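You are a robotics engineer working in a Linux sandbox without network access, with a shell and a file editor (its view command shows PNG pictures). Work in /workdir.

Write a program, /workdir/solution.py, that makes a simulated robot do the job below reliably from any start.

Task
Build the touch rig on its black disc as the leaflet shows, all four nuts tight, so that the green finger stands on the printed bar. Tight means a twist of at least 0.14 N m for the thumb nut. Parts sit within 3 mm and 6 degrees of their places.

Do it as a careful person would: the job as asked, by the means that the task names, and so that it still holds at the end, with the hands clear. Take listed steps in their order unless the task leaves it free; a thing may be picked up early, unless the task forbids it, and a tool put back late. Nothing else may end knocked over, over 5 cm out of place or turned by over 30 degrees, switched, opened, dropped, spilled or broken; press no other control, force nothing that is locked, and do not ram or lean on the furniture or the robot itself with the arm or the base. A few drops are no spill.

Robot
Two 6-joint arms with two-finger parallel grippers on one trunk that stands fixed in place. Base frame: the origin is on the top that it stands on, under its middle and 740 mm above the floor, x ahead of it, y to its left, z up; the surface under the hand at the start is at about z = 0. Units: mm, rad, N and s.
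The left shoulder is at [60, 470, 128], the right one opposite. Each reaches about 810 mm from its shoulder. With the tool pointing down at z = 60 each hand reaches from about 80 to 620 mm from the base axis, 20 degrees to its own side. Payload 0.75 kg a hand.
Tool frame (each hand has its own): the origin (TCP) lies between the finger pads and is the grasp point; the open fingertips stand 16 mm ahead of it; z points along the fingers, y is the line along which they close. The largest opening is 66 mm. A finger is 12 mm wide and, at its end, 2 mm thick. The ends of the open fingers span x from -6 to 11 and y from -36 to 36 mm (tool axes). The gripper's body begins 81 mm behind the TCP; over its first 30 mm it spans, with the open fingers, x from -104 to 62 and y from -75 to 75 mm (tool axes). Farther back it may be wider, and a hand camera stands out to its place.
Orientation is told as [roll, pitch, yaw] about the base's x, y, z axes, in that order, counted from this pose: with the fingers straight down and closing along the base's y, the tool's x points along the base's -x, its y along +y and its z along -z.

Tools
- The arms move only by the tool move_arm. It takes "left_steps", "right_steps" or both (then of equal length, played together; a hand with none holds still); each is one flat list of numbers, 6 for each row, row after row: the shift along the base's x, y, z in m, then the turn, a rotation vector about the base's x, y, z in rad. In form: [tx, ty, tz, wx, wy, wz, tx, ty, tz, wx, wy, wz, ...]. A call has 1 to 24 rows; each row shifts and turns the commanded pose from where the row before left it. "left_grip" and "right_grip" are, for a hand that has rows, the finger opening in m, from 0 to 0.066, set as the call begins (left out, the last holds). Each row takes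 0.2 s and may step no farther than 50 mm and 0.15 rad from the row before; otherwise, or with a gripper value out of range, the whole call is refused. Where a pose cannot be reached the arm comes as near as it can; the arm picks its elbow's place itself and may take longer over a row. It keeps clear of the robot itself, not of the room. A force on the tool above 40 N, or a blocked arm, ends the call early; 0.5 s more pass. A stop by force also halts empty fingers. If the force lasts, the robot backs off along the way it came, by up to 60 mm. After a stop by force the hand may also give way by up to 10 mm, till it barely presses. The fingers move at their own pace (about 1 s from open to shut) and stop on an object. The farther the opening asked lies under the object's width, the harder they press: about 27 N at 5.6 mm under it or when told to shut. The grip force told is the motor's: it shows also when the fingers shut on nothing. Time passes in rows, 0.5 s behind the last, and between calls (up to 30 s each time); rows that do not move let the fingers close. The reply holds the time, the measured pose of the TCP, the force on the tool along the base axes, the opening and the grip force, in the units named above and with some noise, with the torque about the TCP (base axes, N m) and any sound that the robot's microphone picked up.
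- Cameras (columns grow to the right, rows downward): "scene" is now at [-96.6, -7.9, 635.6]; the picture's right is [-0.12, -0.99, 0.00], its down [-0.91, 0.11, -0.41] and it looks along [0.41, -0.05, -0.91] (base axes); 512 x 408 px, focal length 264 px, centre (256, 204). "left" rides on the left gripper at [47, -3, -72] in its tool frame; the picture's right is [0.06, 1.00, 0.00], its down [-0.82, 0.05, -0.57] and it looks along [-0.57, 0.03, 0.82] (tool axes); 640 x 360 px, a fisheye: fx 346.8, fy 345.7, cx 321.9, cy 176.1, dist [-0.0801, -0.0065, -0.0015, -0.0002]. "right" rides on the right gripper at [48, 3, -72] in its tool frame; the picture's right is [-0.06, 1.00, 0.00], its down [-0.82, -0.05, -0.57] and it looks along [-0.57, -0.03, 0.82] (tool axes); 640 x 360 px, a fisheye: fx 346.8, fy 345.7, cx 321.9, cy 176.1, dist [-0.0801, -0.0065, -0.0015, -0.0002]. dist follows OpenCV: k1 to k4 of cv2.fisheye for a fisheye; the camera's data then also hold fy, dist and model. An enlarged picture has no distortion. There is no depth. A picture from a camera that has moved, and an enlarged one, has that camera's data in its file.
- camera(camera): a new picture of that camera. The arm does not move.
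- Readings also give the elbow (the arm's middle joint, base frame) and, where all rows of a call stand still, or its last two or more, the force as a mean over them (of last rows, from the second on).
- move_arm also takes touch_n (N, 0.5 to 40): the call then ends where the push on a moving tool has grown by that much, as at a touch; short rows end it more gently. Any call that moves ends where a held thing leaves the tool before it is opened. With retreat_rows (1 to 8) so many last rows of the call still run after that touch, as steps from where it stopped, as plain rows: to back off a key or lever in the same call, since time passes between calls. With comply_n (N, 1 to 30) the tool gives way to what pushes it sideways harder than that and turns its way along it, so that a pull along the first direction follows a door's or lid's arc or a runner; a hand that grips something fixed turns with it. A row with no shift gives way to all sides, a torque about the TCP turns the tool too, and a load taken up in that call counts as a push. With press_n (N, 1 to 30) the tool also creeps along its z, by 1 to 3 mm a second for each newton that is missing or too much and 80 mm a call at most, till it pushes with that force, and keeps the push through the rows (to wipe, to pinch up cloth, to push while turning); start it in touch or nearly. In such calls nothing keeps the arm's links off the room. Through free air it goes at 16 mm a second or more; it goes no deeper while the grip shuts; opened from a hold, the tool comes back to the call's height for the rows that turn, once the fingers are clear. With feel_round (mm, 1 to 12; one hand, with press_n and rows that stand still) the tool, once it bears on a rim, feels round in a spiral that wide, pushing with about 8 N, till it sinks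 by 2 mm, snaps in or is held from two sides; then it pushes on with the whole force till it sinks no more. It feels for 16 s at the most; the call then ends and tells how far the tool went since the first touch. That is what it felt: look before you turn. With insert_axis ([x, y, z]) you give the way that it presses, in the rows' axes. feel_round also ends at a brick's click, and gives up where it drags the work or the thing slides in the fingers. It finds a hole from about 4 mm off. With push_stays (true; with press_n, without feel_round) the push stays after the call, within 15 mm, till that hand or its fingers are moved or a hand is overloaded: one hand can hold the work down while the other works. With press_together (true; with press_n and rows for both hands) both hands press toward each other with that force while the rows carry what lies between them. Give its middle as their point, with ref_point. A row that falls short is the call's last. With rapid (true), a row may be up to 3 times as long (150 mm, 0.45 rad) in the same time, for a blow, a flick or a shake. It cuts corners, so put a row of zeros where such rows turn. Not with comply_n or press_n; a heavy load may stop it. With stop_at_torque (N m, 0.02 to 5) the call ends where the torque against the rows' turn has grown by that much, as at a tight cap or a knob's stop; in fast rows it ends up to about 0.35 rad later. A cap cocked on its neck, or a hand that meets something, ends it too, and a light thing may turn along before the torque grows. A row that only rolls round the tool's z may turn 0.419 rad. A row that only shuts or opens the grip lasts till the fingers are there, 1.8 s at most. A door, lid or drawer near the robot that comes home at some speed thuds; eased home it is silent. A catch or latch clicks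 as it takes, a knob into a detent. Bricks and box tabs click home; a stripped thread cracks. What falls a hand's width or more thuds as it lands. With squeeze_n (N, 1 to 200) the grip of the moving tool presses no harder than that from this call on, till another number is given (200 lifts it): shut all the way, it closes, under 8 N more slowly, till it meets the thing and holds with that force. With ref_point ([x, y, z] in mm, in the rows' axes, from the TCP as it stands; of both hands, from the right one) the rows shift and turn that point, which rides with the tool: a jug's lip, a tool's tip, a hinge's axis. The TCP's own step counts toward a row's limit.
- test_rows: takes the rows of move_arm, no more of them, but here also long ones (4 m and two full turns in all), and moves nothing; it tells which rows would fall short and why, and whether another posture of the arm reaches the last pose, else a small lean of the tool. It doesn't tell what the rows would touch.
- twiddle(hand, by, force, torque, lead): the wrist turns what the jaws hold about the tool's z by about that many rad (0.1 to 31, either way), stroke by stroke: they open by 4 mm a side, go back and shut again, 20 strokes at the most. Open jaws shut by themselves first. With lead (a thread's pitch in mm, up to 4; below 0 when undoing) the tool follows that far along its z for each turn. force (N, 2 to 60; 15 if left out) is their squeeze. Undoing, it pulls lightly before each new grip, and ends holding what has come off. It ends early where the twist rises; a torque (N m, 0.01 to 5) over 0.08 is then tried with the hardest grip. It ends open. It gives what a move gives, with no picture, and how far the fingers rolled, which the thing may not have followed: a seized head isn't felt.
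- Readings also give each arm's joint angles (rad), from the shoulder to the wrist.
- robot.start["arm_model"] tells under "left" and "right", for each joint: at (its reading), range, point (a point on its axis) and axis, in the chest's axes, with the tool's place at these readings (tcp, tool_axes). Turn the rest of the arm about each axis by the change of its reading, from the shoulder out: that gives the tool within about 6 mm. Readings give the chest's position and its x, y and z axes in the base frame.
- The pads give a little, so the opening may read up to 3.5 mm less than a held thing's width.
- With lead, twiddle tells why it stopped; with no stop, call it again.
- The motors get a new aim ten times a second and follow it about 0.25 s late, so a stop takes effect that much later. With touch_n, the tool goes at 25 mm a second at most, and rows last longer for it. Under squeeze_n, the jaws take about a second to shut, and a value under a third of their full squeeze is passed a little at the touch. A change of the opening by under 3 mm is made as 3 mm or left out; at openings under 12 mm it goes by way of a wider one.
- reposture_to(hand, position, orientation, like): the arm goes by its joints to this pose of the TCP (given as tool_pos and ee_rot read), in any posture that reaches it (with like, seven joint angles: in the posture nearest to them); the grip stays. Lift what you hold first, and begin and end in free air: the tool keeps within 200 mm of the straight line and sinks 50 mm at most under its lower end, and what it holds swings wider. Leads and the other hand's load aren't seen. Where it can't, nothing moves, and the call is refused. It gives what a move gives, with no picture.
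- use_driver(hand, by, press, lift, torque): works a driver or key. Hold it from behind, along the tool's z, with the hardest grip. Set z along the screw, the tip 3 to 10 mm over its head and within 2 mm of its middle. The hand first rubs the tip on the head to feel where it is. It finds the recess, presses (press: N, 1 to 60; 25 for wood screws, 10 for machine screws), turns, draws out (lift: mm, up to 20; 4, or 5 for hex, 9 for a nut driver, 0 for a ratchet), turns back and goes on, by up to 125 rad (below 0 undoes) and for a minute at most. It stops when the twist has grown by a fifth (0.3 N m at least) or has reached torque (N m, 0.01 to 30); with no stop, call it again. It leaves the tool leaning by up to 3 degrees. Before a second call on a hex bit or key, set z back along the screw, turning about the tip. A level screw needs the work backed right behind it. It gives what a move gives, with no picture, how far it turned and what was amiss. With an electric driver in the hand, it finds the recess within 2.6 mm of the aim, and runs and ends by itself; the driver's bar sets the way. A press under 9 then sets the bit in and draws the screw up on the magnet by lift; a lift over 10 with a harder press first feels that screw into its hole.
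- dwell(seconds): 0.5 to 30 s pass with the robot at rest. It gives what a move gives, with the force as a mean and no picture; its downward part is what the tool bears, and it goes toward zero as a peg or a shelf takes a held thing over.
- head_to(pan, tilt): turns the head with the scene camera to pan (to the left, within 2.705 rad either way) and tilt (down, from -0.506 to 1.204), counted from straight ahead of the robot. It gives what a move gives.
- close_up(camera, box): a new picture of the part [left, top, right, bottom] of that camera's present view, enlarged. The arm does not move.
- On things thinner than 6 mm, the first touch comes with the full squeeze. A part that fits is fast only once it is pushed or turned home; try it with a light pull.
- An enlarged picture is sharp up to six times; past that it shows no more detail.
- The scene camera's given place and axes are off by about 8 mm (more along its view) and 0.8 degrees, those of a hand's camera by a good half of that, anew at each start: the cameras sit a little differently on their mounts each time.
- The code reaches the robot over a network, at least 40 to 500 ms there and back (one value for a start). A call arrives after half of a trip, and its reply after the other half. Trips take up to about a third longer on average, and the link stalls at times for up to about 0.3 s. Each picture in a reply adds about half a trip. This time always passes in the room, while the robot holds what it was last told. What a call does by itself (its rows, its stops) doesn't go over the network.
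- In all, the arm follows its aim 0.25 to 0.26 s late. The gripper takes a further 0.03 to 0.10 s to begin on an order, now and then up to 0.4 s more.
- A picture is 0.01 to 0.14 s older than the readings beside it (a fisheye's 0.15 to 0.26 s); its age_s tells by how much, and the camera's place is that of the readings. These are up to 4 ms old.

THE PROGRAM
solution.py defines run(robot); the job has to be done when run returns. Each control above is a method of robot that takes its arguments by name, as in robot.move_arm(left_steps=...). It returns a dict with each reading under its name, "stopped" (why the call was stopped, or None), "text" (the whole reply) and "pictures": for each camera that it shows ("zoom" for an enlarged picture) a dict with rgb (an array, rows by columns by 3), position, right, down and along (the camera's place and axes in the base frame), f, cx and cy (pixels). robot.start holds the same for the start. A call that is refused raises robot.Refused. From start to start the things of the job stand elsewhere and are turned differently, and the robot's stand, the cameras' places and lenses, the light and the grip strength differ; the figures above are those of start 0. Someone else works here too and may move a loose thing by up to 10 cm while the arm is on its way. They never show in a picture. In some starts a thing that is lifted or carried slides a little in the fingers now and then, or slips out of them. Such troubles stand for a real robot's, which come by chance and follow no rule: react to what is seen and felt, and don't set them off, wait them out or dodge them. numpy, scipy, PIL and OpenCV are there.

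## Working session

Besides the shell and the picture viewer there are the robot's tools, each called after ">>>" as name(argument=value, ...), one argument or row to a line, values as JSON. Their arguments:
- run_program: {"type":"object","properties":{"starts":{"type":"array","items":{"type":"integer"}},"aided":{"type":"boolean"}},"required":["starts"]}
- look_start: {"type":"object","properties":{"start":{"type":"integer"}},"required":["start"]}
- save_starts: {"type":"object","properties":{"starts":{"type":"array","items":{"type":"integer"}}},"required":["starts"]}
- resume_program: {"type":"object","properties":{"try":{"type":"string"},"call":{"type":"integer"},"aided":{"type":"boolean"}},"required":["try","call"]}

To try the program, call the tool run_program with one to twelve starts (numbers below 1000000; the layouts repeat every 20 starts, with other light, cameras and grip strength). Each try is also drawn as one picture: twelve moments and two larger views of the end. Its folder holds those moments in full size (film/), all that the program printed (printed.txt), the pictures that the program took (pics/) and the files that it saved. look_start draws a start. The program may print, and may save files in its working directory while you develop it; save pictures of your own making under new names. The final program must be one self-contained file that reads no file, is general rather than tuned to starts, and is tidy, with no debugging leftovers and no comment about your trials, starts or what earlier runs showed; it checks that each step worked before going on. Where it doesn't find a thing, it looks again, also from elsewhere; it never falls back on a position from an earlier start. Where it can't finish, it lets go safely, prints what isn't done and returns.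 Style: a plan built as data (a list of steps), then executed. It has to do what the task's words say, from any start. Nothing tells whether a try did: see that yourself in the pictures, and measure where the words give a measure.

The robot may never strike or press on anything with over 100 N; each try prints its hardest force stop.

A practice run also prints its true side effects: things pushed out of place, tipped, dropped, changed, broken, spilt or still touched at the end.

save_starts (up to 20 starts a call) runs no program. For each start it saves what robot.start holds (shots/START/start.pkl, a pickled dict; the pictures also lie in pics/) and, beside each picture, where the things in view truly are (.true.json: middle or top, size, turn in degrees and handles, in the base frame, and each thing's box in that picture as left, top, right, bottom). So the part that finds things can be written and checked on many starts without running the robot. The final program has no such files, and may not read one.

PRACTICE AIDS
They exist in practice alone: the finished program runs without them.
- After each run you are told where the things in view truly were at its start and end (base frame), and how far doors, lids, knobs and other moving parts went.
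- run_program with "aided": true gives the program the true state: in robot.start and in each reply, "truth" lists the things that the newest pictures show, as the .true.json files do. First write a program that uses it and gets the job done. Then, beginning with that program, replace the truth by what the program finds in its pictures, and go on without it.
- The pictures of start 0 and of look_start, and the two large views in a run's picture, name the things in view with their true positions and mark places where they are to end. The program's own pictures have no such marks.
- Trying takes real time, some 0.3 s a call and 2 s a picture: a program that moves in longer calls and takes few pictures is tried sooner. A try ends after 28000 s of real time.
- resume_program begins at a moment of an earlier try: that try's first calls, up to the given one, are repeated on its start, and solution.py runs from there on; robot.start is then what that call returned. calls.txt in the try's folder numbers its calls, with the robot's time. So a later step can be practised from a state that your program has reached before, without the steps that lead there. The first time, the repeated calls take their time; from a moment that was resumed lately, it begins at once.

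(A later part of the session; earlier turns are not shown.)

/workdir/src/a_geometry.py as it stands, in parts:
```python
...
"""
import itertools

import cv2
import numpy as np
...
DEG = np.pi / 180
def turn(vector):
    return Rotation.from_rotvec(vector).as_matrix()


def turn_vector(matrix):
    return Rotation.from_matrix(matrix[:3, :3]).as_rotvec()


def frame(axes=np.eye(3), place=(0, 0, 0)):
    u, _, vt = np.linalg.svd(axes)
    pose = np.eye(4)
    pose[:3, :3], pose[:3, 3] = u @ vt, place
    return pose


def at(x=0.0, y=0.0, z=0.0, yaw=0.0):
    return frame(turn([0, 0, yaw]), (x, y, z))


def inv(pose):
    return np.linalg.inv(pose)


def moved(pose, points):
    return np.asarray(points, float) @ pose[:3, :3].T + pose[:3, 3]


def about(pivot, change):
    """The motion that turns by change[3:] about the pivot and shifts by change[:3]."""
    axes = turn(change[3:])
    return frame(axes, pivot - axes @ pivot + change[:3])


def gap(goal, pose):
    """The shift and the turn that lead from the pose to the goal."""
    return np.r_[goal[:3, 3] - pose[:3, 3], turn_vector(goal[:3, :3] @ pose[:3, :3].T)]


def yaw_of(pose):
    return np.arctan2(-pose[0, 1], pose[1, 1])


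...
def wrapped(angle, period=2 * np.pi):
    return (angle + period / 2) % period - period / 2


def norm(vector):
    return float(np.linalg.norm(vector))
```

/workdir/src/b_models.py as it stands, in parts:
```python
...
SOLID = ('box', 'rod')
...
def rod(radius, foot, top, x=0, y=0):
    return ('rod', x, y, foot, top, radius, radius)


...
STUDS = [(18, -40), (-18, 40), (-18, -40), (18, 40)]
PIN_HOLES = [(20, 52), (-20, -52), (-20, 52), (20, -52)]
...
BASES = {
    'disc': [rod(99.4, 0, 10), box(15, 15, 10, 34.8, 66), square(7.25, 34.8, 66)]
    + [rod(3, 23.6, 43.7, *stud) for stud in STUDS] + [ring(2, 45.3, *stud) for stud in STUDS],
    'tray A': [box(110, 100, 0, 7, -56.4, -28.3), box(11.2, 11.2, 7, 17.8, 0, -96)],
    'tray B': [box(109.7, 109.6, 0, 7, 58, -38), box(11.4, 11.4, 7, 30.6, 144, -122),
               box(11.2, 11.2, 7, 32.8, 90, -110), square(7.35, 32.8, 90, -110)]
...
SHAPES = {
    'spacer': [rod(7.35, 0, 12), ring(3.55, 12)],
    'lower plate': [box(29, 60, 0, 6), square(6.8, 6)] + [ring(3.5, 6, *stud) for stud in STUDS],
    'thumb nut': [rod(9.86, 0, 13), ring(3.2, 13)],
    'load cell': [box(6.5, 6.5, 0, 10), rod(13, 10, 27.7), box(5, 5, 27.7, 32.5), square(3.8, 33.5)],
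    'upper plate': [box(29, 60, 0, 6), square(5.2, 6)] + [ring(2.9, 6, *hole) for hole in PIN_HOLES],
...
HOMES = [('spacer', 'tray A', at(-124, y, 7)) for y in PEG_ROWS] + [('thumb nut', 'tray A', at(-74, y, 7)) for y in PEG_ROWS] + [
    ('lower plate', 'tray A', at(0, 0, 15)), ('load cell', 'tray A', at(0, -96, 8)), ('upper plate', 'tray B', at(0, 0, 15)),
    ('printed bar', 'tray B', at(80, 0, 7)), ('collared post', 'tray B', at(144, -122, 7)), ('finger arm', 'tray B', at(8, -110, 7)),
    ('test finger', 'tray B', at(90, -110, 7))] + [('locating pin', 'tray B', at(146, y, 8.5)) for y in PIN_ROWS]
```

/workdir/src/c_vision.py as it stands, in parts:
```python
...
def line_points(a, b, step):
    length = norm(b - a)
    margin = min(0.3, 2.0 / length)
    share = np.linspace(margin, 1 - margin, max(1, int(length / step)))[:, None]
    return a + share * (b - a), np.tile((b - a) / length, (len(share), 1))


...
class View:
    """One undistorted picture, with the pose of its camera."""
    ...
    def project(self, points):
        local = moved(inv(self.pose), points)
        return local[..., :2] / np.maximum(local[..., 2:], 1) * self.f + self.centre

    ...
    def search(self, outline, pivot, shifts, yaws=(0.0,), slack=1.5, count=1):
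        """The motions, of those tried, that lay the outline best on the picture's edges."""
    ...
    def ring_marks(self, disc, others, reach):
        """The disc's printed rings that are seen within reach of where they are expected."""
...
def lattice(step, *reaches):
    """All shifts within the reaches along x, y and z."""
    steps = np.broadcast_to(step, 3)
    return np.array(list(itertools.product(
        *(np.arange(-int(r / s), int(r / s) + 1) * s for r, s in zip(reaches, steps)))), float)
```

View /workdir/runs/008_start0/film.png

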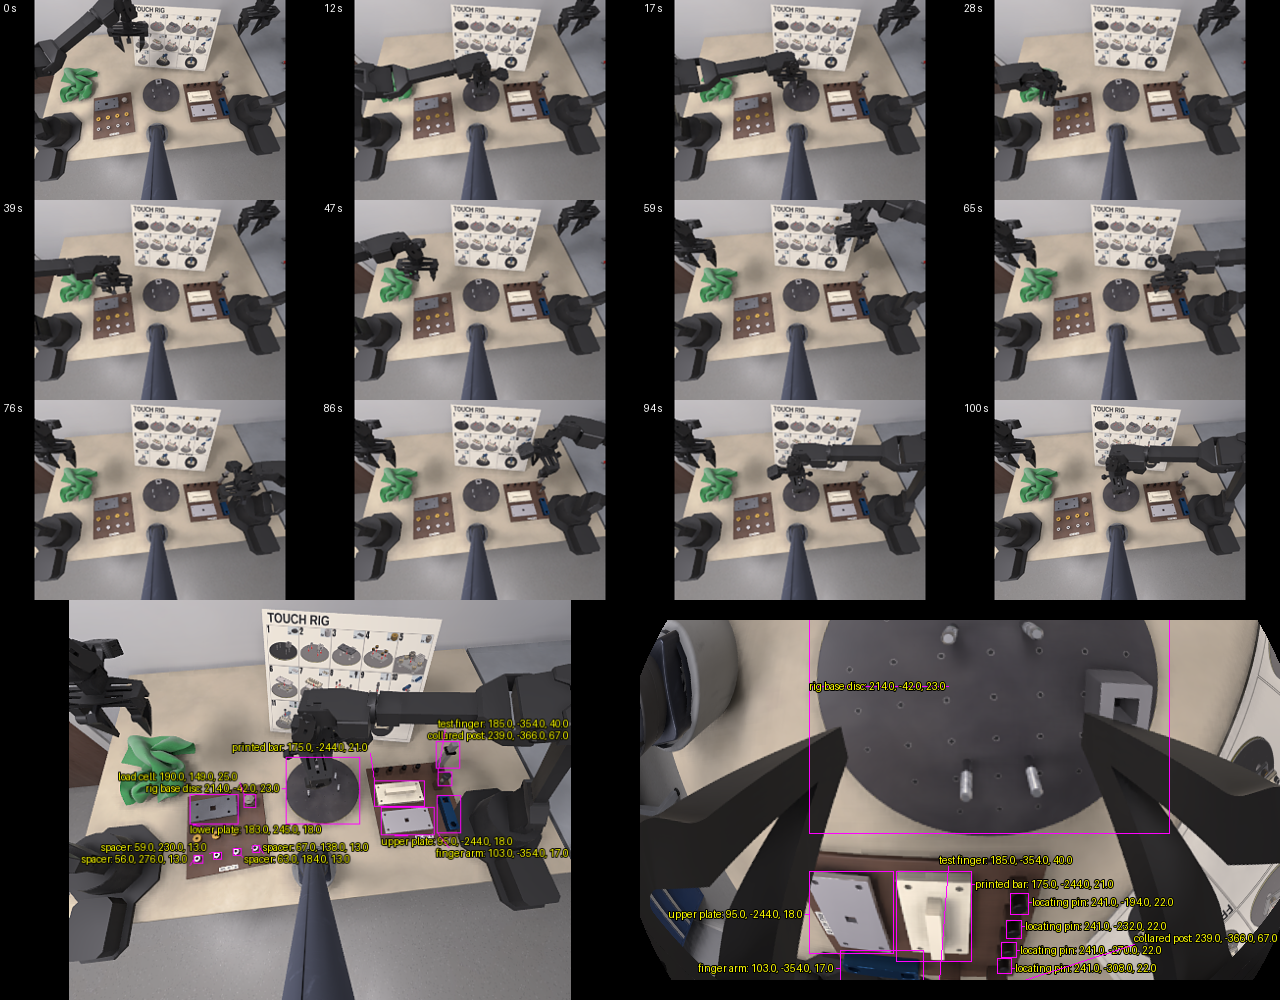

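View /tmp/m2.png

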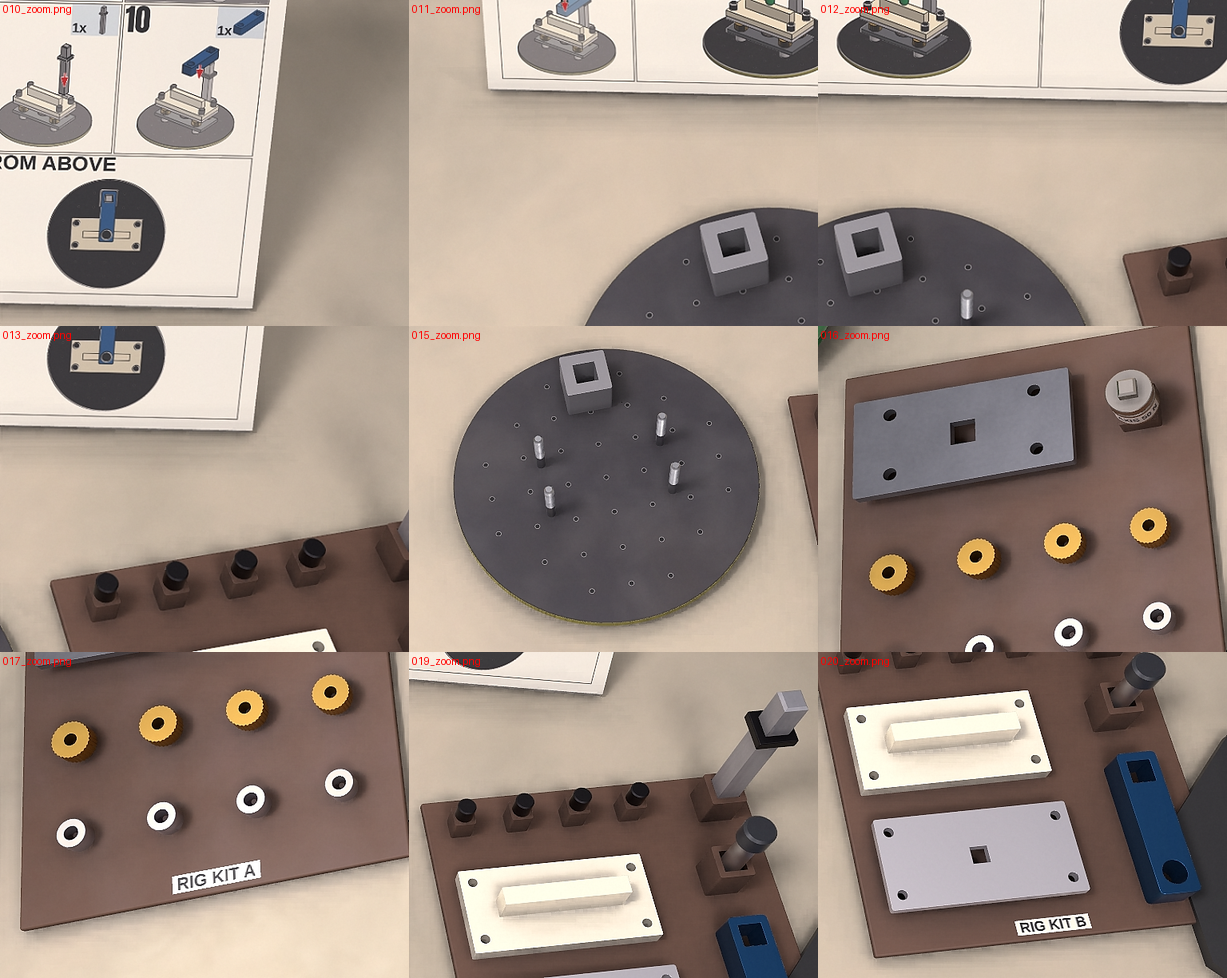

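```bash
cd /workdir && cat > src/d_arm.py <<'EOF'
# ---------------------------------------------------------------- the arms

DOWN = np.diag([-1.0, 1.0, -1.0, 1.0])
JOINTS = [0, 1, 3, 4, 5, 6]
PLAY = np.array([1, 10, 5, 2, 2, 1]) * 1e-3
TIPS = 16.0
FINGER_EDGE = np.array([(-20, 4.8, -31), (-2, 0, 16), (8, 0, 16), (8, 1.6, 16), (10, 6, 6), (15, 18, -21)])
FINGER_HULL = np.vstack([FINGER_EDGE, [(22, 40, -55), (-30, 7, -55), (0, 60, -55)]])


class Trouble(Exception):
    """Something did not go as planned."""


class Arm:
    """One arm. Its tool pose is the read one, corrected by what its camera has seen."""

    def __init__(self, robot, side):
        self.robot, self.side = robot, side
        model = robot.start['arm_model'][side]
        chest = frame(np.array(robot.start['chest axes']).T, robot.start['chest position'])
        self.zero = np.array(model['at'])[JOINTS]
        self.points = moved(chest, model['point'])[JOINTS]
        self.axes = np.array([chest[:3, :3] @ a / norm(a) for a in np.array(model['axis'])[JOINTS]])
        self.zero_tool = chest @ frame(np.array(model['tool_axes']).T, model['tcp'])
        self.offsets = np.zeros(6)
        self.held = None
        self.read(robot.start)
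        self.aim = self.joints
        self.mount = inv(self.tool) @ View(robot.start['pictures'][side]).pose
        self.seen_from = self.tool

    def forward(self, joints):
        """The tool's pose at these joint angles, and how it changes with each."""
        motion, axes, points = np.eye(4), [], []
        for axis, point, angle in zip(self.axes, self.points, joints - self.zero):
            axes.append(motion[:3, :3] @ axis)
            points.append(moved(motion, point))
            motion = motion @ about(point, np.r_[0, 0, 0, axis * angle])
        pose = motion @ self.zero_tool
        return pose, np.hstack([np.cross(axes, pose[:3, 3] - points), axes]).T

    def backward(self, pose, joints):
        """The read joint angles, near the given ones, that bring the tool to a pose."""
        for _ in range(20):
            here, rates = self.forward(joints + self.offsets)
            change = np.linalg.lstsq(rates, gap(pose, here), rcond=None)[0]
            joints = joints + change / max(1, np.abs(change).max() / 0.3)
            if np.abs(change).max() < 1e-4:
                break
        return joints

    @property
    def tool(self):
        return self.forward(self.joints + self.offsets)[0]

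    def read(self, reply):
        """Takes over a reply; the tool's reading sharpens the rounded joint angles."""
        joints = np.array(reply[f'{self.side}_joint angles'])[JOINTS]
        told = frame(Rotation.from_euler('xyz', reply[f'{self.side}_ee_rot']).as_matrix(),
                     reply[f'{self.side}_tool_pos']) @ DOWN
        pose, rates = self.forward(joints)
        weight = np.repeat([0.006, 0.5], 3)
        self.joints = joints + np.linalg.lstsq(np.vstack([rates * weight[:, None], np.eye(6)]),
                                               np.r_[gap(told, pose) * weight, np.zeros(6)], rcond=None)[0]
        self.opening = reply[f'{self.side}_gripper_width']
        self.force = np.array(reply[f'{self.side}_force'])
        return reply

    def rows_through(self, poses, pace):
        """Rows along straight lines through the poses, with the joints' play taken up."""
        here, joints, play = self.tool, self.joints, self.aim - self.joints
        command, rows = self.forward(self.aim)[0], []
        for pose in poses:
            way = gap(pose, here)
            count = int(max(norm(way[:3]) / pace, norm(way[3:]) / 0.085)) + 1
            for share in np.sin(np.arange(1, count + 1) / count * np.pi / 2) ** 2:
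                after = self.backward(about(here[:3, 3], share * way) @ here, joints)
                play = play + (np.sign(after - joints) * PLAY - play) * np.minimum(np.abs(after - joints) / 0.003, 1)
                joints, before, command = after, command, self.forward(after + play)[0]
                rows.append(gap(command, before) / np.repeat([1000, 1], 3))
            here = pose
        return rows, joints + play

    def play_rows(self, rows, opening=None, **options):
        options[f'{self.side}_steps'] = np.ravel(rows).astype(float).tolist()
        if opening is not None:
            options[f'{self.side}_grip'] = min(opening, 66) / 1000
        return self.read(self.robot.move_arm(**options))

    def move(self, *poses, pace=24, opening=None, pressing=False):
        rows, aim = self.rows_through(poses, pace)
        for first in range(0, len(rows), 24):
            reply = self.play_rows(rows[first:first + 24], opening)
            if reply['stopped'] or any('out of reach' in key for key in reply):
                self.aim = self.joints
                raise Trouble(f"the {self.side} arm stopped: {reply['stopped'] or 'out of reach'}")
        self.aim = aim if pressing else self.joints + np.clip(aim - self.joints, -PLAY, PLAY)

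    def reaches(self, *poses):
        joints, here, rows = self.joints, self.forward(self.aim)[0], []
        for pose in poses:
            joints = self.backward(pose, joints)
            here, before = self.forward(joints)[0], here
            rows.append(gap(here, before) / np.repeat([1000, 1], 3))
        reply = self.robot.test_rows(**{f'{self.side}_steps': np.ravel(rows).tolist()})
        return not any('fall short' in key for key in reply)

    def settle(self, goal, across, along=1.5, point=(0, 0, TIPS), tries=8):
        """Corrects the tool till a point that rides with it is close to where the goal puts it."""
        for _ in range(tries):
            way, miss = gap(goal, self.tool), moved(goal, point) - moved(self.tool, point)
            if norm(miss[:2]) < across and abs(miss[2]) < along and norm(way[3:]) < 0.9 * DEG:
                return True
            self.move(about(self.tool[:3, 3], way * (0.75 if norm(miss) < 2 else 1)) @ self.tool, pace=8)
            across *= 1.07
        return False

    def grip(self, opening, **options):
        self.play_rows(np.zeros(6), opening, **options)

    def finger_points(self, shape):
        return [(shape + [0, self.opening / 2, 0]) * [1, side, 1] for side in (1, -1)]

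    def picture(self, box):
        """A picture of the hand's camera, with the fingers blocked out."""
        view = View(self.robot.close_up(camera=self.side, box=box)['pictures']['zoom'])
        view.pose = self.mount
        for points in self.finger_points(FINGER_HULL):
            cv2.fillConvexPoly(view.blocked, cv2.convexHull(view.project(points).astype(np.int32)), 1)
        view.blocked = cv2.dilate(view.blocked, np.ones((9, 9), np.uint8))
        view.pose = self.tool @ self.mount
        return view

    def find_fingers(self, box):
        """Learns how the camera sits on the hand from where it sees the fingers."""
        view = View(self.robot.close_up(camera=self.side, box=box)['pictures']['zoom'])
        view.pose = self.mount
        edges = [line_points(a, b, 1.0) for points in self.finger_points(FINGER_EDGE)
                 for a, b in zip(points, points[1:])]
        outline = np.vstack([e[0] for e in edges]), np.vstack([e[1] for e in edges])
        shifts = lattice((1, 1, 1.5), 13, 13, 24) @ self.mount[:3, :3].T
        view.pose = inv(view.search(outline, TIPS * UP, shifts, slack=0.8)[0]) @ view.pose
        for reach in (10, 4):
            view.pose = inv(view.fit(outline, TIPS * UP, [5, 5, 5, 1e-3, 1e-3, 3e-3], reach)[0]) @ view.pose
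        found = view.support(outline, 2.5) > 0.5
        if found:
            self.mount = view.pose
        note('fingers', view, outline, support=view.support(outline, 2.5), mount=view.pose[:3, 3])
        return found


EOF
cat > src/e_bench.py <<'EOF'
# ---------------------------------------------------------------- the bench

NEAR_BOX, WIDE_BOX = [150, 0, 490, 200], [110, 0, 530, 260]
REGIONS = {'disc': (200, 0, 140, 200), 'tray A': (180, 250, 150, 150), 'tray B': (90, -240, 150, 150)}
SLOTS = {'left': np.arange(0, 6), 'right': np.arange(6, 12),
         'disc': np.arange(12, 15), 'tray A': np.arange(15, 18), 'tray B': np.arange(18, 21)}
LEVEL = 1e-4


class Part:
    """One part of the kit. Its pose counts from its owner: a station, or the hand that holds it."""

    def __init__(self, kind, owner, pose):
        self.kind, self.owner, self.pose = kind, owner, pose
        self.model = SHAPES[kind]


class Bench:
    """What is known of the things on the table, and of how far the arms' readings are off."""

    def __init__(self, robot):
        self.robot = robot
        self.arms = {side: Arm(robot, side) for side in ('left', 'right')}
        self.parts = [Part(*home) for home in HOMES]
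        self.stations = {}
        self.doubt = np.diag(np.r_[[2.5 * DEG] * 12, [12, 12, 2 * DEG] * 3] ** 2)

    def frame_of(self, owner):
        return self.arms[owner].tool if owner in self.arms else self.stations[owner]

    def pose_of(self, part):
        return self.frame_of(part.owner) @ part.pose

    def put(self, part, pose, owner=None):
        part.owner = owner or part.owner
        part.pose = inv(self.frame_of(part.owner)) @ pose

    def bodies(self, owner, pose=None, but=None):
        pose = self.frame_of(owner) if pose is None else pose
        parts = [(part.model, pose @ part.pose) for part in self.parts if part.owner == owner and part is not but]
        return parts + ([(BASES[owner], pose)] if owner in BASES else [])

    def everything(self, but=None):
        return [body for owner in (*self.stations, *self.arms) for body in self.bodies(owner, but=but)]

    def survey(self, view, station):
        """Seeks a station in a picture of the scene camera."""
        def outline(pose, pixels=2, border=3):
            return view.outline(self.bodies(station, pose), pixels=pixels, border=border)

        x, y, *reaches = REGIONS[station]
        found = []
        for motion in view.search(outline(at(x, y), 4, -99), np.array([x, y, 0]), lattice(5, *reaches, 0),
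                                  np.arange(-24, 25, 4) * DEG, slack=6, count=3):
            pose = motion @ at(x, y)
            yaws = np.arange(-6, 7, 1.5) * DEG * (4 if station == 'disc' else 1)
            pose = view.search(outline(pose), pose[:3, 3], lattice((2, 2, 6), 10, 10, 18), yaws, slack=3)[0] @ pose
            pose = view.fit(outline(pose), pose[:3, 3], [8, 8, 8, 0.01, 0.01, 0.05], 3)[0] @ pose
            found.append((view.support(outline(pose), 1), pose))
        support, pose = max(found, key=lambda entry: entry[0])
        note('survey ' + station, view, outline(pose), support=support, at=pose[:3, 3], yaw=yaw_of(pose) / DEG)
        if support > 0.5:
            self.stations[station] = at(*pose[:2, 3], 0, yaw_of(pose))
            self.doubt[SLOTS[station], SLOTS[station]] += np.array([8, 8, 2 * DEG]) ** 2
        return support > 0.5

    def look(self, arm, station, box=NEAR_BOX, but=None):
        """Takes a picture and finds where the hand is in relation to a station."""
        view = arm.picture(box)
        expected, pivot = view.pose, arm.tool[:3, 3]
        bodies, held = self.bodies(station, but=but), self.bodies(arm.side)
        if but is not None:
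            held = held + [(but.model, self.pose_of(but))]

        def refined(motion):
            for reach in (14, 5):
                view.pose = inv(motion) @ expected
                marks = view.ring_marks(self.stations[station], bodies + held, reach / 4) if station == 'disc' else None
                start = np.r_[moved(motion, pivot) - pivot, turn_vector(motion)]
                change, doubt = view.fit(view.outline(bodies, held), pivot, spread, reach, start, marks)
                motion = motion @ change
            view.pose = inv(motion) @ expected
            return view.support(view.outline(bodies, held), 2), motion, doubt

        self.age(arm)
        rates = self.rates(arm, station)
        spread = 2 * np.sqrt(np.diag(rates @ self.doubt @ rates.T))
        searches = [(lattice((1, 1, 2), 5, 5, 4), [0], 1, 1), (lattice((2, 2, 5), 36, 36, 25), np.arange(-8, 9, 2) * DEG, 2.5, 4)]
        found = []
        for shifts, yaws, slack, count in searches[int(spread[0] > 12):]:
            view.pose = expected
            found += [refined(motion) for motion in
                      view.search(view.outline(bodies, held, pixels=14), pivot, shifts, yaws, slack, count)]
            support, motion, doubt = max(found, key=lambda entry: entry[0])
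            if support > 0.65:
                break
            spread = np.maximum(spread, [20, 20, 0, 0, 0, 0.1])
        view.pose = inv(motion) @ expected
        note('look ' + station, view, view.outline(bodies, held), support=support, n=len(found),
             d=pivot - moved(motion, pivot), r=-turn_vector(motion) / DEG, sd=np.sqrt(np.diag(doubt))[:3])
        if support < 0.5:
            raise Trouble(f'the {station} is not where it was')
        self.learn(arm, station, inv(motion) @ arm.tool, 4 * doubt)
        view.pose = arm.tool @ arm.mount
        return view

    def age(self, arm):
        """The farther a hand has gone since it last looked, the less its correction is trusted."""
        way = gap(arm.tool, arm.seen_from)
        shift, turned = norm(way[:3]), norm(way[3:])
        drift = np.repeat([0.5 + 0.005 * shift + turned, 0.003 + 3e-5 * shift + 0.008 * turned], 3)
        spread = np.linalg.pinv(arm.forward(arm.joints + arm.offsets)[1]) * drift
        self.doubt[np.ix_(SLOTS[arm.side], SLOTS[arm.side])] += spread @ spread.T
        self.doubt[SLOTS['disc'], SLOTS['disc']] += np.array([0.3, 0.3, 0.004]) ** 2

    def rates(self, arm, station):
        """How the tool's pose, as seen from a station, changes with all that is estimated."""
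        rates = np.zeros((6, len(self.doubt)))
        tool, rates[:, SLOTS[arm.side]] = arm.forward(arm.joints + arm.offsets)
        swing = np.r_[np.cross(UP, tool[:3, 3] - self.stations[station][:3, 3]), UP]
        rates[:, SLOTS[station]] = -np.c_[np.eye(6)[:, :2], swing]
        return rates

    def learn(self, arm, station, tool, doubt):
        """Shares a seen error out among the joints' offsets and the stations' poses (a Kalman step)."""
        seen = inv(self.stations[station]) @ tool
        applied = np.zeros(len(self.doubt))
        for _ in range(3):
            rates = self.rates(arm, station)
            gain = self.doubt @ rates.T @ np.linalg.inv(rates @ self.doubt @ rates.T + doubt)
            change = gain @ (gap(self.stations[station] @ seen, arm.tool) + rates @ applied) - applied
            applied += change
            for side, each in self.arms.items():
                each.offsets = each.offsets + change[SLOTS[side]]
            for name, pose in self.stations.items():
                x, y, yaw = change[SLOTS[name]]
                self.stations[name] = at(x, y) @ pose @ at(yaw=yaw)
        self.doubt -= gain @ rates @ self.doubt
        self.doubt = (self.doubt + self.doubt.T) / 2
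        arm.seen_from = arm.tool

    def match(self, view, part, shifts, yaws, spread, axes=np.eye(4), pivot=None):
        """The pose near its expected one at which a part fits a picture best, and how well it does.

        Shifts and spread count along the given axes.
        """
        world, back = view.pose, inv(axes)
        view.pose, pose = back @ world, back @ self.pose_of(part)
        others = [(model, back @ place) for model, place in self.everything(but=part)]
        pivot = pose[:3, 3] if pivot is None else pivot

        def outline(motion):
            return view.outline([(part.model, motion @ pose)], others, pixels=4)

        motion = view.search(outline(np.eye(4)), pivot, shifts, yaws, slack=0.6)[0]
        for reach in (6, 3):
            start = np.r_[moved(motion, pivot) - pivot, turn_vector(motion)]
            motion = view.fit(outline(motion), moved(motion, pivot), spread, reach, start)[0] @ motion
        support = view.support(outline(motion), 2)
        note('match ' + part.kind, view, outline(motion), support=support, d=moved(motion, pivot) - pivot, r=turn_vector(motion) / DEG)
        view.pose = world
        return axes @ motion @ pose, support

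    def find_standing(self, view, part, reach=3):
        yaws = [0] if KINDS[part.kind].period == 0 else np.arange(-6, 7) * DEG
        pose, support = self.match(view, part, lattice(0.5, reach, reach, 0), yaws, [3, 3, 0.05, LEVEL, LEVEL, 0.1 if len(yaws) > 1 else LEVEL])
        if support > 0.5:
            self.put(part, pose)
        return support > 0.5

    def find_held(self, view, arm):
        part = arm.held
        spin = LEVEL if KINDS[part.kind].period == 0 else 0.02
        pose, support = self.match(view, part, lattice(0.5, 2, 1.5, 0), [0], [1, 1, 0.3, 0.005, 0.02, spin], arm.tool, (TIPS - 3) * UP)
        if support > 0.5:
            self.put(part, pose)
        return support > 0.5


EOF
cat > src/f_steps.py <<'EOF'
# ---------------------------------------------------------------- handling

PARKED = {'left': at(280, 340, 190) @ DOWN, 'right': at(300, -380, 220) @ DOWN}
PAD = 2.0


def raised(pose, height):
    return at(z=height) @ pose


def piece_ends(bodies):
    """The middles of the ends of all solid pieces, each with the piece's radius."""
    return np.array([[*moved(pose, (x, y, z)), np.hypot(half_x, half_y * (kind == 'box'))]
                     for model, pose in bodies for kind, x, y, foot, top, half_x, half_y in model
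                     if kind in SOLID for z in (foot, top)])


def travel(bench, arm, goal, opening=None):
    """Takes the hand to a pose: up, across above all that stands on the way, and down."""
    start = arm.tool
    load = piece_ends(bench.bodies(arm.side) + [([rod(arm.opening / 2 + 20, 0, TIPS)], start)])
    radius = (np.linalg.norm(load[:, :2] - start[:2, 3], axis=1) + load[:, 3]).max()
    things = piece_ends([body for station in bench.stations for body in bench.bodies(station)])
    line = np.linspace(start[:2, 3], goal[:2, 3], 30)
    near = np.linalg.norm(things[:, None, :2] - line, axis=2).min(1) < radius + things[:, 3]
    level = things[near, 2].max(initial=0) + 22 + start[2, 3] - load[:, 2].min()
    poses = [raised(pose, max(level - pose[2, 3], least)) for pose, least in ((start, 0), (goal, 8))]
    arm.move(*poses, goal, opening=opening)


def overview(bench, arm, station):
    middle = moved(bench.stations[station], (*BASES[station][0][1:3], 0))
    travel(bench, arm, at(max(middle[0] + 20, 170), middle[1], 170) @ DOWN)
    bench.look(arm, station, WIDE_BOX)


def grasp_pose(bench, part, yaw, lean=0.0):
    kind = KINDS[part.kind]
    pad = 0 if part.kind == 'thumb nut' else PAD
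    return bench.pose_of(part) @ at(z=kind.tips, yaw=yaw) @ DOWN @ frame(turn([0, lean, 0])) @ at(-pad, 0, -TIPS)


def pick(bench, arm, part):
    kind, station = KINDS[part.kind], part.owner
    above = max(piece[4] for piece in part.model) - kind.tips
    side = -1 if arm.side == 'left' else 1
    yaws = [side * yaw * DEG for yaw in kind.yaws]
    travel(bench, arm, raised(grasp_pose(bench, part, yaws[0]), above + 30), kind.width + 10)
    for yaw in yaws:
        if arm.reaches(raised(grasp_pose(bench, part, yaw), above + 30), raised(grasp_pose(bench, part, yaw), -6)):
            break
    else:
        raise Trouble(f'the {part.kind} is out of reach')
    arm.move(raised(grasp_pose(bench, part, yaw), above + 14), pace=10)
    if not bench.find_standing(bench.look(arm, station), part):
        raise Trouble(f'the {part.kind} is not where it was')
    goal = grasp_pose(bench, part, yaw)
    arm.settle(raised(goal, above + 3), 1.5, 2.5)
    arm.move(raised(goal, 1), pace=5)
    arm.settle(goal, 0.6, 0.8)
    arm.grip(0)
    note('grip', opening=arm.opening, off=gap(goal, arm.tool)[:3])
    if abs(arm.opening - kind.width + 1.5) > 3:
        raise Trouble(f'the fingers missed the {part.kind}')
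    view = bench.look(arm, station, but=part)
    bench.put(part, bench.pose_of(part), arm.side)
    arm.held = part
    bench.find_held(view, arm)
    note('held', at=part.pose[:3, 3], up=part.pose[:3, 2] / DEG)
    arm.move(raised(arm.tool, kind.lift + 6), pace=5)


def seat_pose(bench, arm, place):
    """The tool's pose that brings the held part to a place, turned as suits the hand."""
    part, kind = arm.held, KINDS[arm.held.kind]
    wanted = yaw_of(bench.stations['disc']) + (-1 if arm.side == 'left' else 1) * kind.yaws[0] * DEG
    spare = wrapped(yaw_of(place @ inv(part.pose)) - wanted)
    part.pose = part.pose @ at(yaw=spare - wrapped(spare, kind.period * DEG) if kind.period else spare)
    return place @ inv(part.pose)


def place_of(bench, step):
    if step.on == 'disc':
        return bench.stations['disc'] @ step.place
    return bench.pose_of(next(part for part in bench.parts if part.kind == step.on)) @ step.place


def insert(bench, arm, step):
    part, kind = arm.held, KINDS[step.kind]

    def goal(height):
        return raised(seat_pose(bench, arm, place_of(bench, step)), height)

    def check():
        if not bench.find_held(bench.look(arm, 'disc'), arm):
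            raise Trouble(f'the {part.kind} is not seen in the fingers')
        miss = gap(bench.pose_of(part), place_of(bench, step))
        note('miss', d=miss[:3], r=miss[3:] / DEG, F=arm.force)
        return miss

    travel(bench, arm, goal(kind.depth + 18))
    check()
    arm.settle(goal(kind.depth + 6), 1.5, 2, part.pose[:3, 3])
    check()
    arm.settle(goal(kind.depth + 2), 0.45, 1, part.pose[:3, 3])
    note('before', d=gap(bench.pose_of(part), place_of(bench, step))[:3], F=arm.force)
    arm.move(goal(max(kind.depth - 6, -1)), pace=3, pressing=True)
    note('after', d=gap(bench.pose_of(part), place_of(bench, step))[:3], F=arm.force)
    miss = check()
    if step.kind == 'thumb nut':
        for i in range(2):
            reply = arm.read(bench.robot.twiddle(hand=arm.side, by=6.3, lead=1.0, torque=0.16))
            arm.aim = arm.joints
            note('twiddle', text={k: v for k, v in reply.items() if not k.startswith(('left_', 'right_', 'chest', 'head')) and k not in ('text', 'pictures', 'truth')}, opening=arm.opening, F=arm.force, yaw=yaw_of(arm.tool) / DEG)
            bench.look(arm, 'disc')
            note('nut', d=gap(bench.pose_of(part), place_of(bench, step))[:3])
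    else:
        while miss[2] > 1:
            height = miss[2]
            arm.move(goal(max(height - 12, -1)), pace=4, pressing=True)
            miss = gap(bench.pose_of(part), place_of(bench, step))
            note('down', d=miss[:3], F=arm.force)
            if height - miss[2] < 1:
                break
        check()
    bench.put(part, bench.pose_of(part) if step.kind == 'thumb nut' else place_of(bench, step), 'disc')
    arm.held = None
    arm.grip(kind.width + 8)
    above = max(piece[4] for piece in part.model) - kind.tips
    arm.move(raised(arm.tool, above + 15), pace=8)
    bench.find_standing(bench.look(arm, 'disc', but=part), part)
    miss = gap(bench.pose_of(part), place_of(bench, step))
    note('placed ' + part.kind, d=miss[:3], r=miss[3:] / DEG)


# ---------------------------------------------------------------- the plan

Step = namedtuple('Step', 'kind hand on place')

PLAN = (
    [Step('spacer', 'left', 'disc', at(*stud, 10)) for stud in STUDS]
    + [Step('lower plate', 'left', 'disc', at(z=22))]
    + [Step('thumb nut', 'left', 'disc', at(*stud, 28)) for stud in STUDS]
    + [Step('load cell', 'left', 'lower plate', at(z=-4)),
       Step('upper plate', 'right', 'load cell', at(z=28)),
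       Step('printed bar', 'right', 'upper plate', at(z=6))]
    + [Step('locating pin', 'right', 'printed bar', at(*hole, -5.5)) for hole in PIN_HOLES]
    + [Step('collared post', 'right', 'disc', at(66, 0, 10)),
       Step('finger arm', 'right', 'collared post', at(-33, 0, 94)),
       Step('test finger', 'right', 'finger arm', at(-33, 0, -23.5))]
)


def get_ready(bench):
    view = View(bench.robot.start['pictures']['scene'])
    for station in REGIONS:
        bench.survey(view, station)
    for side, tray in (('right', 'tray B'), ('left', 'tray A')):
        arm = bench.arms[side]
        arm.move(at(220, arm.tool[1, 3], 220) @ DOWN, PARKED[side])
        arm.find_fingers(NEAR_BOX)


def do_step(bench, step):
    arm = bench.arms[step.hand]
    part = next(part for part in bench.parts if part.kind == step.kind and part.owner != 'disc')
    if getattr(bench, 'working', None) != step.hand:
        for other in bench.arms.values():
            if other is not arm:
                travel(bench, other, PARKED[other.side])
        overview(bench, arm, 'disc')
        overview(bench, arm, part.owner)
        bench.working = step.hand
    pick(bench, arm, part)
    insert(bench, arm, step)


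def run(robot):
    bench = Bench(robot)
    get_ready(bench)
    for step in PLAN:
        do_step(bench, step)
EOF
python3 - <<'EOF'
s=open('/workdir/src/a_geometry.py').read()
s=s.replace("import itertools\n","import itertools\nfrom collections import namedtuple\n")
s=s.replace("    return Rotation.from_rotvec(vector).as_matrix()\n","    return cv2.Rodrigues(np.array(vector, float))[0]\n")
open('/workdir/src/a_geometry.py','w').write(s)
s=open('/workdir/src/b_models.py').read().rstrip()+'''

Kind = namedtuple('Kind', 'width tips yaws period lift depth')
ANY = (0, 30, 60, 90)
KINDS = {
    'spacer': Kind(15, 3, ANY, 0, 10, 36),
    'lower plate': Kind(58, -2, (90,), 180, 8, 24),
    'thumb nut': Kind(20, 3.5, ANY, 0, 10, 18),
    'load cell': Kind(26, 16, ANY, 90, 11, 10),
    'upper plate': Kind(58, -2, (90,), 180, 8, 5.5),
    'printed bar': Kind(12, 15, (90,), 180, 4, 0),
    'locating pin': Kind(12, 18.5, ANY, 0, 16, 15.5),
    'collared post': Kind(14, 100, (0, 90), 90, 25, 25),
    'finger arm': Kind(25, 5, (0,), 360, 4, 25),
    'test finger': Kind(20, 56.5, (90, 60), 0, 27, 43.5),
}


'''
open('/workdir/src/b_models.py','w').write(s)
EOF
cat > src/z_dev.py <<'EOF'


# ================================================================ development only
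import base64, os, pickle, time, traceback, zlib
np.set_printoptions(precision=2, suppress=True, linewidth=200)
DEV = dict(n=0, t=0, truth=None, pic=None, log=open('notes.txt', 'w'), calls=[])


def note(tag, view=None, outline=None, **values):
    def show(v):
        if isinstance(v, np.ndarray):
            return '[' + ' '.join('%.2f' % x if abs(x) < 3 else '%.1f' % x for x in v.ravel()) + ']'
        return '%.2f' % v if isinstance(v, (float, np.floating)) else str(v)
    print('%d %.0fs %s' % (DEV['n'], DEV['t'], tag), *('%s=%s' % (k, show(v)) for k, v in values.items()), file=DEV['log'], flush=True)
    if view is not None:
        if not hasattr(view, 'drawn'):
            view.drawn = np.clip(255 * (view.rgb / 255.) ** .7, 0, 255).astype(np.uint8)[..., ::-1].copy()
            view.drawn[cv2.morphologyEx(view.blocked, cv2.MORPH_GRADIENT, np.ones((2, 2), np.uint8)) > 0] = (160, 80, 0)
        for u in view.project(outline[0]):
            cv2.circle(view.drawn, tuple(np.clip(u * 16, -1e5, 1e5).astype(int).tolist()), 12, (0, 0, 255) if tag.startswith('match') else (0, 255, 0), -1, cv2.LINE_AA, 4)
        cv2.imwrite('o%04d.jpg' % DEV['n'], view.drawn, [1, 88])
        DEV['calls'].append(('view', DEV['n'], tag, view.pose.copy()))


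class Spy:
    def __init__(self, robot):
        self.inner, self.start, self.Refused = robot, robot.start, robot.Refused

    def __getattr__(self, name):
        def call(**k):
            r = getattr(self.inner, name)(**k)
            DEV['n'] += 1
            DEV['t'] = r.get('time_s', DEV['t'])
            DEV['truth'] = r.get('truth') or DEV['truth']
            DEV['calls'].append((name, DEV['n'], k, {a: b for a, b in r.items() if a not in ('pictures', 'text')},
                                 dump_state() if name in ('close_up', 'camera') else None))
            return r
        return call


def dump_state():
    b = DEV['bench']
    return pickle.dumps(dict(
        bench={k: v for k, v in vars(b).items() if k not in ('robot', 'arms', 'parts')},
        parts=[{k: v for k, v in vars(p).items() if k != 'model'} for p in b.parts],
        arms={s: {k: (b.parts.index(v) if k == 'held' and v else v) for k, v in vars(a).items() if k != 'robot'} for s, a in b.arms.items()}))


def load_state(b, blob):
    s = pickle.loads(blob)
    vars(b).update(s['bench'])
    for p, d in zip(b.parts, s['parts']):
        vars(p).update(d)
    for side, d in s['arms'].items():
        vars(b.arms[side]).update(d)
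        if 'held' in d:
            b.arms[side].held = None if d['held'] is None else b.parts[d['held']]


def run(robot):
    robot = Spy(robot)
    bench = DEV['bench'] = Bench(robot)
    states = {}
    try:
        if STATE:
            load_state(bench, zlib.decompress(base64.b64decode(STATE)))
            DEV['n'] = CALL
        else:
            get_ready(bench)
        for i, step in enumerate(PLAN):
            if i in STEPS:
                note('STEP %d %s' % (i, step.kind), cpu=time.process_time())
                do_step(bench, step)
                states[i] = (DEV['n'], dump_state())
    except Exception as e:
        note('FAILED ' + traceback.format_exc())
        print('FAILED', DEV['n'], repr(e))
    print('done', list(states), 'calls', DEV['n'], 'cpu %.0f' % time.process_time())
    pickle.dump(dict(states=states, calls=DEV['calls'], start={k: v for k, v in robot.start.items()}), open('log.pkl', 'wb'))
EOF
cat > tools/build.py <<'EOF'
"""build.py final | build.py dev STEPS [run_folder after_step]"""
import sys,glob,pickle,base64,zlib,ast
body=''.join(open(f).read() for f in sorted(glob.glob('/workdir/src/[a-y]_*.py')))
if sys.argv[1]=='final':
    lines=body.split('\n'); drop=set()
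    for n in ast.walk(ast.parse(body)):
        if isinstance(n,ast.Expr) and isinstance(n.value,ast.Call) and getattr(n.value.func,'id','')=='note': drop|=set(range(n.lineno-1,n.end_lineno))
    body='\n'.join(l for i,l in enumerate(lines) if i not in drop)
else:
    body+=open('/workdir/src/z_dev.py').read()+'\nSTEPS = %r\n'%list(eval(sys.argv[2]))
    if len(sys.argv)>3:
        n,s=pickle.load(open('/workdir/runs/%s/log.pkl'%sys.argv[3],'rb'))['states'][int(sys.argv[4])]
        body+='CALL = %d\nSTATE = %r\n'%(n,base64.b64encode(zlib.compress(s))); print('resume at call',n)
    else: body+='STATE = None\n'
compile(body,'solution.py','exec'); open('/workdir/solution.py','w').write(body)
EOF
python3 -c "
import pickle; S=pickle.load(open('shots/0/start.pkl','rb')); print([k for k in S]); print(S['arm_model']['left']['axis'])"
python3 tools/build.py dev "range(2)"; head -5 runs/008_start0/calls.txt
cat > /tmp/t.py <<'EOF'
import pickle,os; os.chdir('/tmp')
exec(open('/workdir/solution.py').read())
class R: start=pickle.load(open('/workdir/shots/0/start.pkl','rb'))
b=Bench(R); a=b.arms['left']; print(a.tool, a.mount)
t=time.time(); rows,aim=a.rows_through([at(220,68,220)@DOWN,PARKED['left']],24); print(len(rows),time.time()-t, np.abs(rows).max(0))
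v=View(R.start['pictures']['scene'])
for s in REGIONS: b.survey(v,s)
print(open('notes.txt').read())
EOF
python3 /tmp/t.py
```

```text
['stopped', 'text', 'time_s', 'left_tool_pos', 'left_ee_rot', 'left_force', 'left_ft_torque', 'left_gripper_width', 'left_grip_force', 'left_joint angles', 'left_elbow', 'right_tool_pos', 'right_ee_rot', 'right_force', 'right_ft_torque', 'right_gripper_width', 'right_grip_force', 'right_joint angles', 'right_elbow', 'chest position', 'chest axes', 'head pan, tilt', 'pictures', 'arm_model']
[[0.0, 0.0, -1.0], [0.8135, 0.5815, 0.0], [0.0, 0.0, 0.0], [0.8135, 0.5815, 0.0], [-0.5717, 0.7998, -0.1832], [0.8136, 0.5814, -0.0006], [0.0085, -0.0109, 0.9999]]
1 2.1 s move_arm
2 2.2 s close_up
3 5.6 s move_arm
4 5.9 s close_up
5 11.5 s move_arm
[[ -1.     0.    -0.01 347.33]
 [  0.     1.     0.01  67.95]
 [  0.01   0.01  -1.   212.99]
 [  0.     0.     0.     1.  ]] [[  0.06  -0.82  -0.57  46.68]
 [  1.     0.05   0.04  -2.9 ]
 [ -0.    -0.57   0.82 -72.29]
 [  0.     0.     0.     1.  ]]
18 0.02729344367980957 [0.03 0.04 0.   0.01 0.   0.  ]
0 0s survey disc support=0.85 at=[217.5 -51.5 -0.58] yaw=4.61
0 0s survey tray A support=0.76 at=[191.8 236.5 -4.6] yaw=3.88
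0 0s survey tray B support=0.76 at=[96.6 -251.6 -1.25] yaw=-1.00
```

>>> run_program(
  starts=[0,1,2],
  aided=true,
)

```text
start 0: the program ran to its end; ended at 103 s after 79 calls; force stops 0; side effects: none; picture: runs/014_start0/film.png
truly, at the start (base frame, mm): rig base disc middle [214.0, -42.0, 23.0], turned -84.0 degrees; spacer middle [56.0, 276.0, 13.0], turned -85.0 degrees; spacer middle [59.0, 230.0, 13.0], turned -85.0 degrees; spacer middle [63.0, 184.0, 13.0], turned -85.0 degrees; spacer middle [67.0, 138.0, 13.0], turned -85.0 degrees; lower plate middle [183.0, 245.0, 18.0], turned -85.0 degrees; load cell middle [190.0, 149.0, 25.0], turned -85.0 degrees; upper plate middle [95.0, -244.0, 18.0], turned -90.0 degrees; printed bar middle [175.0, -244.0, 21.0], turned -90.0 degrees; locating pin middle [241.0, -194.0, 22.0], turned -90.0 degrees; locating pin middle [241.0, -232.0, 22.0], turned -90.0 degrees; locating pin middle [241.0, -270.0, 22.0], turned -90.0 degrees; locating pin middle [241.0, -308.0, 22.0], turned -90.0 degrees; collared post middle [239.0, -366.0, 67.0], turned -90.0 degrees; finger arm middle [103.0, -354.0, 17.0], turned -90.0 degrees; test finger middle [185.0, -354.0, 40.0], turned -90.0 degrees
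truly, at the end (base frame, mm): rig base disc middle [214.0, -42.0, 23.0], turned -84.0 degrees; spacer middle [56.0, 276.0, 13.0], turned -85.0 degrees; spacer middle [59.0, 230.0, 13.0], turned -85.0 degrees; spacer middle [192.0, -4.0, 20.0], turned -82.0 degrees; spacer middle [235.0, -80.0, 16.0], turned -107.0 degrees; lower plate middle [183.0, 245.0, 18.0], turned -85.0 degrees; load cell middle [190.0, 150.0, 25.0], turned -85.0 degrees; upper plate middle [95.0, -244.0, 18.0], turned -90.0 degrees; printed bar middle [175.0, -244.0, 21.0], turned -90.0 degrees; locating pin middle [241.0, -194.0, 22.0], turned -90.0 degrees; locating pin middle [241.0, -232.0, 22.0], turned -90.0 degrees; locating pin middle [241.0, -270.0, 22.0], turned -90.0 degrees; locating pin middle [241.0, -308.0, 22.0], turned -90.0 degrees; collared post middle [239.0, -366.0, 67.0], turned -90.0 degrees; finger arm middle [103.0, -354.0, 17.0], turned -90.0 degrees; test finger middle [185.0, -354.0, 40.0], turned -90.0 degrees
done [0, 1] calls 79 cpu 13

start 1: the program ran to its end; ended at 105 s after 82 calls; force stops 0; side effects: none; picture: runs/014_start1/film.png
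truly, at the start (base frame, mm): rig base disc middle [176.0, -11.0, 23.0], turned -83.0 degrees; spacer middle [26.0, 295.0, 13.0], turned -87.0 degrees; spacer middle [29.0, 249.0, 13.0], turned -87.0 degrees; spacer middle [32.0, 203.0, 13.0], turned -87.0 degrees; spacer middle [34.0, 157.0, 13.0], turned -87.0 degrees; lower plate middle [152.0, 261.0, 18.0], turned -87.0 degrees; load cell middle [158.0, 165.0, 25.0], turned -87.0 degrees; upper plate middle [52.0, -245.0, 18.0], turned -91.0 degrees; printed bar middle [132.0, -246.0, 21.0], turned -91.0 degrees; locating pin middle [198.0, -197.0, 22.0], turned -91.0 degrees; locating pin middle [198.0, -235.0, 22.0], turned -91.0 degrees; collared post middle [194.0, -369.0, 67.0], turned -91.0 degrees; finger arm middle [58.0, -356.0, 17.0], turned -91.0 degrees; test finger middle [140.0, -356.0, 40.0], turned -91.0 degrees; thumb nut middle [76.0, 298.0, 14.0], turned -87.0 degrees; thumb nut middle [79.0, 252.0, 14.0], turned -87.0 degrees
truly, at the end (base frame, mm): rig base disc middle [176.0, -11.0, 23.0], turned -83.0 degrees; spacer middle [27.0, 297.0, 13.0], turned -87.0 degrees; spacer middle [29.0, 251.0, 13.0], turned -87.0 degrees; spacer middle [153.0, 26.0, 16.0], turned -58.0 degrees; spacer middle [198.0, -48.0, 16.0], turned -84.0 degrees; lower plate middle [153.0, 263.0, 18.0], turned -87.0 degrees; load cell middle [158.0, 167.0, 25.0], turned -87.0 degrees; upper plate middle [52.0, -245.0, 18.0], turned -91.0 degrees; printed bar middle [132.0, -246.0, 21.0], turned -91.0 degrees; locating pin middle [198.0, -197.0, 22.0], turned -91.0 degrees; locating pin middle [198.0, -235.0, 22.0], turned -91.0 degrees; locating pin middle [197.0, -273.0, 22.0], turned -91.0 degrees; locating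 pin middle [197.0, -311.0, 22.0], turned -91.0 degrees; collared post middle [194.0, -369.0, 67.0], turned -91.0 degrees; finger arm middle [58.0, -356.0, 17.0], turned -91.0 degrees; test finger middle [140.0, -356.0, 40.0], turned -91.0 degrees
done [0, 1] calls 82 cpu 12

start 2: the program ran to its end; ended at 100 s after 83 calls; force stops 0; side effects: none; picture: runs/014_start2/film.png
truly, at the start (base frame, mm): rig base disc middle [197.0, -33.0, 23.0], turned -84.0 degrees; spacer middle [89.0, 279.0, 13.0], turned -87.0 degrees; spacer middle [91.0, 233.0, 13.0], turned -87.0 degrees; spacer middle [93.0, 187.0, 13.0], turned -87.0 degrees; spacer middle [95.0, 141.0, 13.0], turned -87.0 degrees; lower plate middle [215.0, 244.0, 18.0], turned -87.0 degrees; load cell middle [219.0, 148.0, 25.0], turned -87.0 degrees; upper plate middle [72.0, -242.0, 18.0], turned -90.0 degrees; printed bar middle [152.0, -242.0, 21.0], turned -90.0 degrees; locating pin middle [218.0, -192.0, 22.0], turned -90.0 degrees; locating pin middle [218.0, -230.0, 22.0], turned -90.0 degrees; locating pin middle [218.0, -268.0, 22.0], turned -90.0 degrees; locating pin middle [218.0, -306.0, 22.0], turned -90.0 degrees; collared post middle [216.0, -364.0, 67.0], turned -90.0 degrees; finger arm middle [80.0, -352.0, 17.0], turned -90.0 degrees; test finger middle [162.0, -352.0, 40.0], turned -90.0 degrees
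truly, at the end (base frame, mm): rig base disc middle [197.0, -33.0, 23.0], turned -84.0 degrees; spacer middle [89.0, 279.0, 13.0], turned -87.0 degrees; spacer middle [91.0, 233.0, 13.0], turned -87.0 degrees; spacer middle [175.0, 6.0, 16.0], turned -84.0 degrees; spacer middle [219.0, -70.0, 16.0], turned -107.0 degrees; lower plate middle [215.0, 244.0, 18.0], turned -87.0 degrees; load cell middle [219.0, 148.0, 25.0], turned -87.0 degrees; upper plate middle [72.0, -242.0, 18.0], turned -90.0 degrees; printed bar middle [152.0, -242.0, 21.0], turned -90.0 degrees; locating pin middle [218.0, -192.0, 22.0], turned -90.0 degrees; locating pin middle [218.0, -230.0, 22.0], turned -90.0 degrees; locating pin middle [218.0, -268.0, 22.0], turned -90.0 degrees; locating pin middle [218.0, -306.0, 22.0], turned -90.0 degrees; collared post middle [216.0, -364.0, 67.0], turned -90.0 degrees; finger arm middle [80.0, -352.0, 17.0], turned -90.0 degrees; test finger middle [162.0, -352.0, 40.0], turned -90.0 degrees
done [0, 1] calls 83 cpu 13
```

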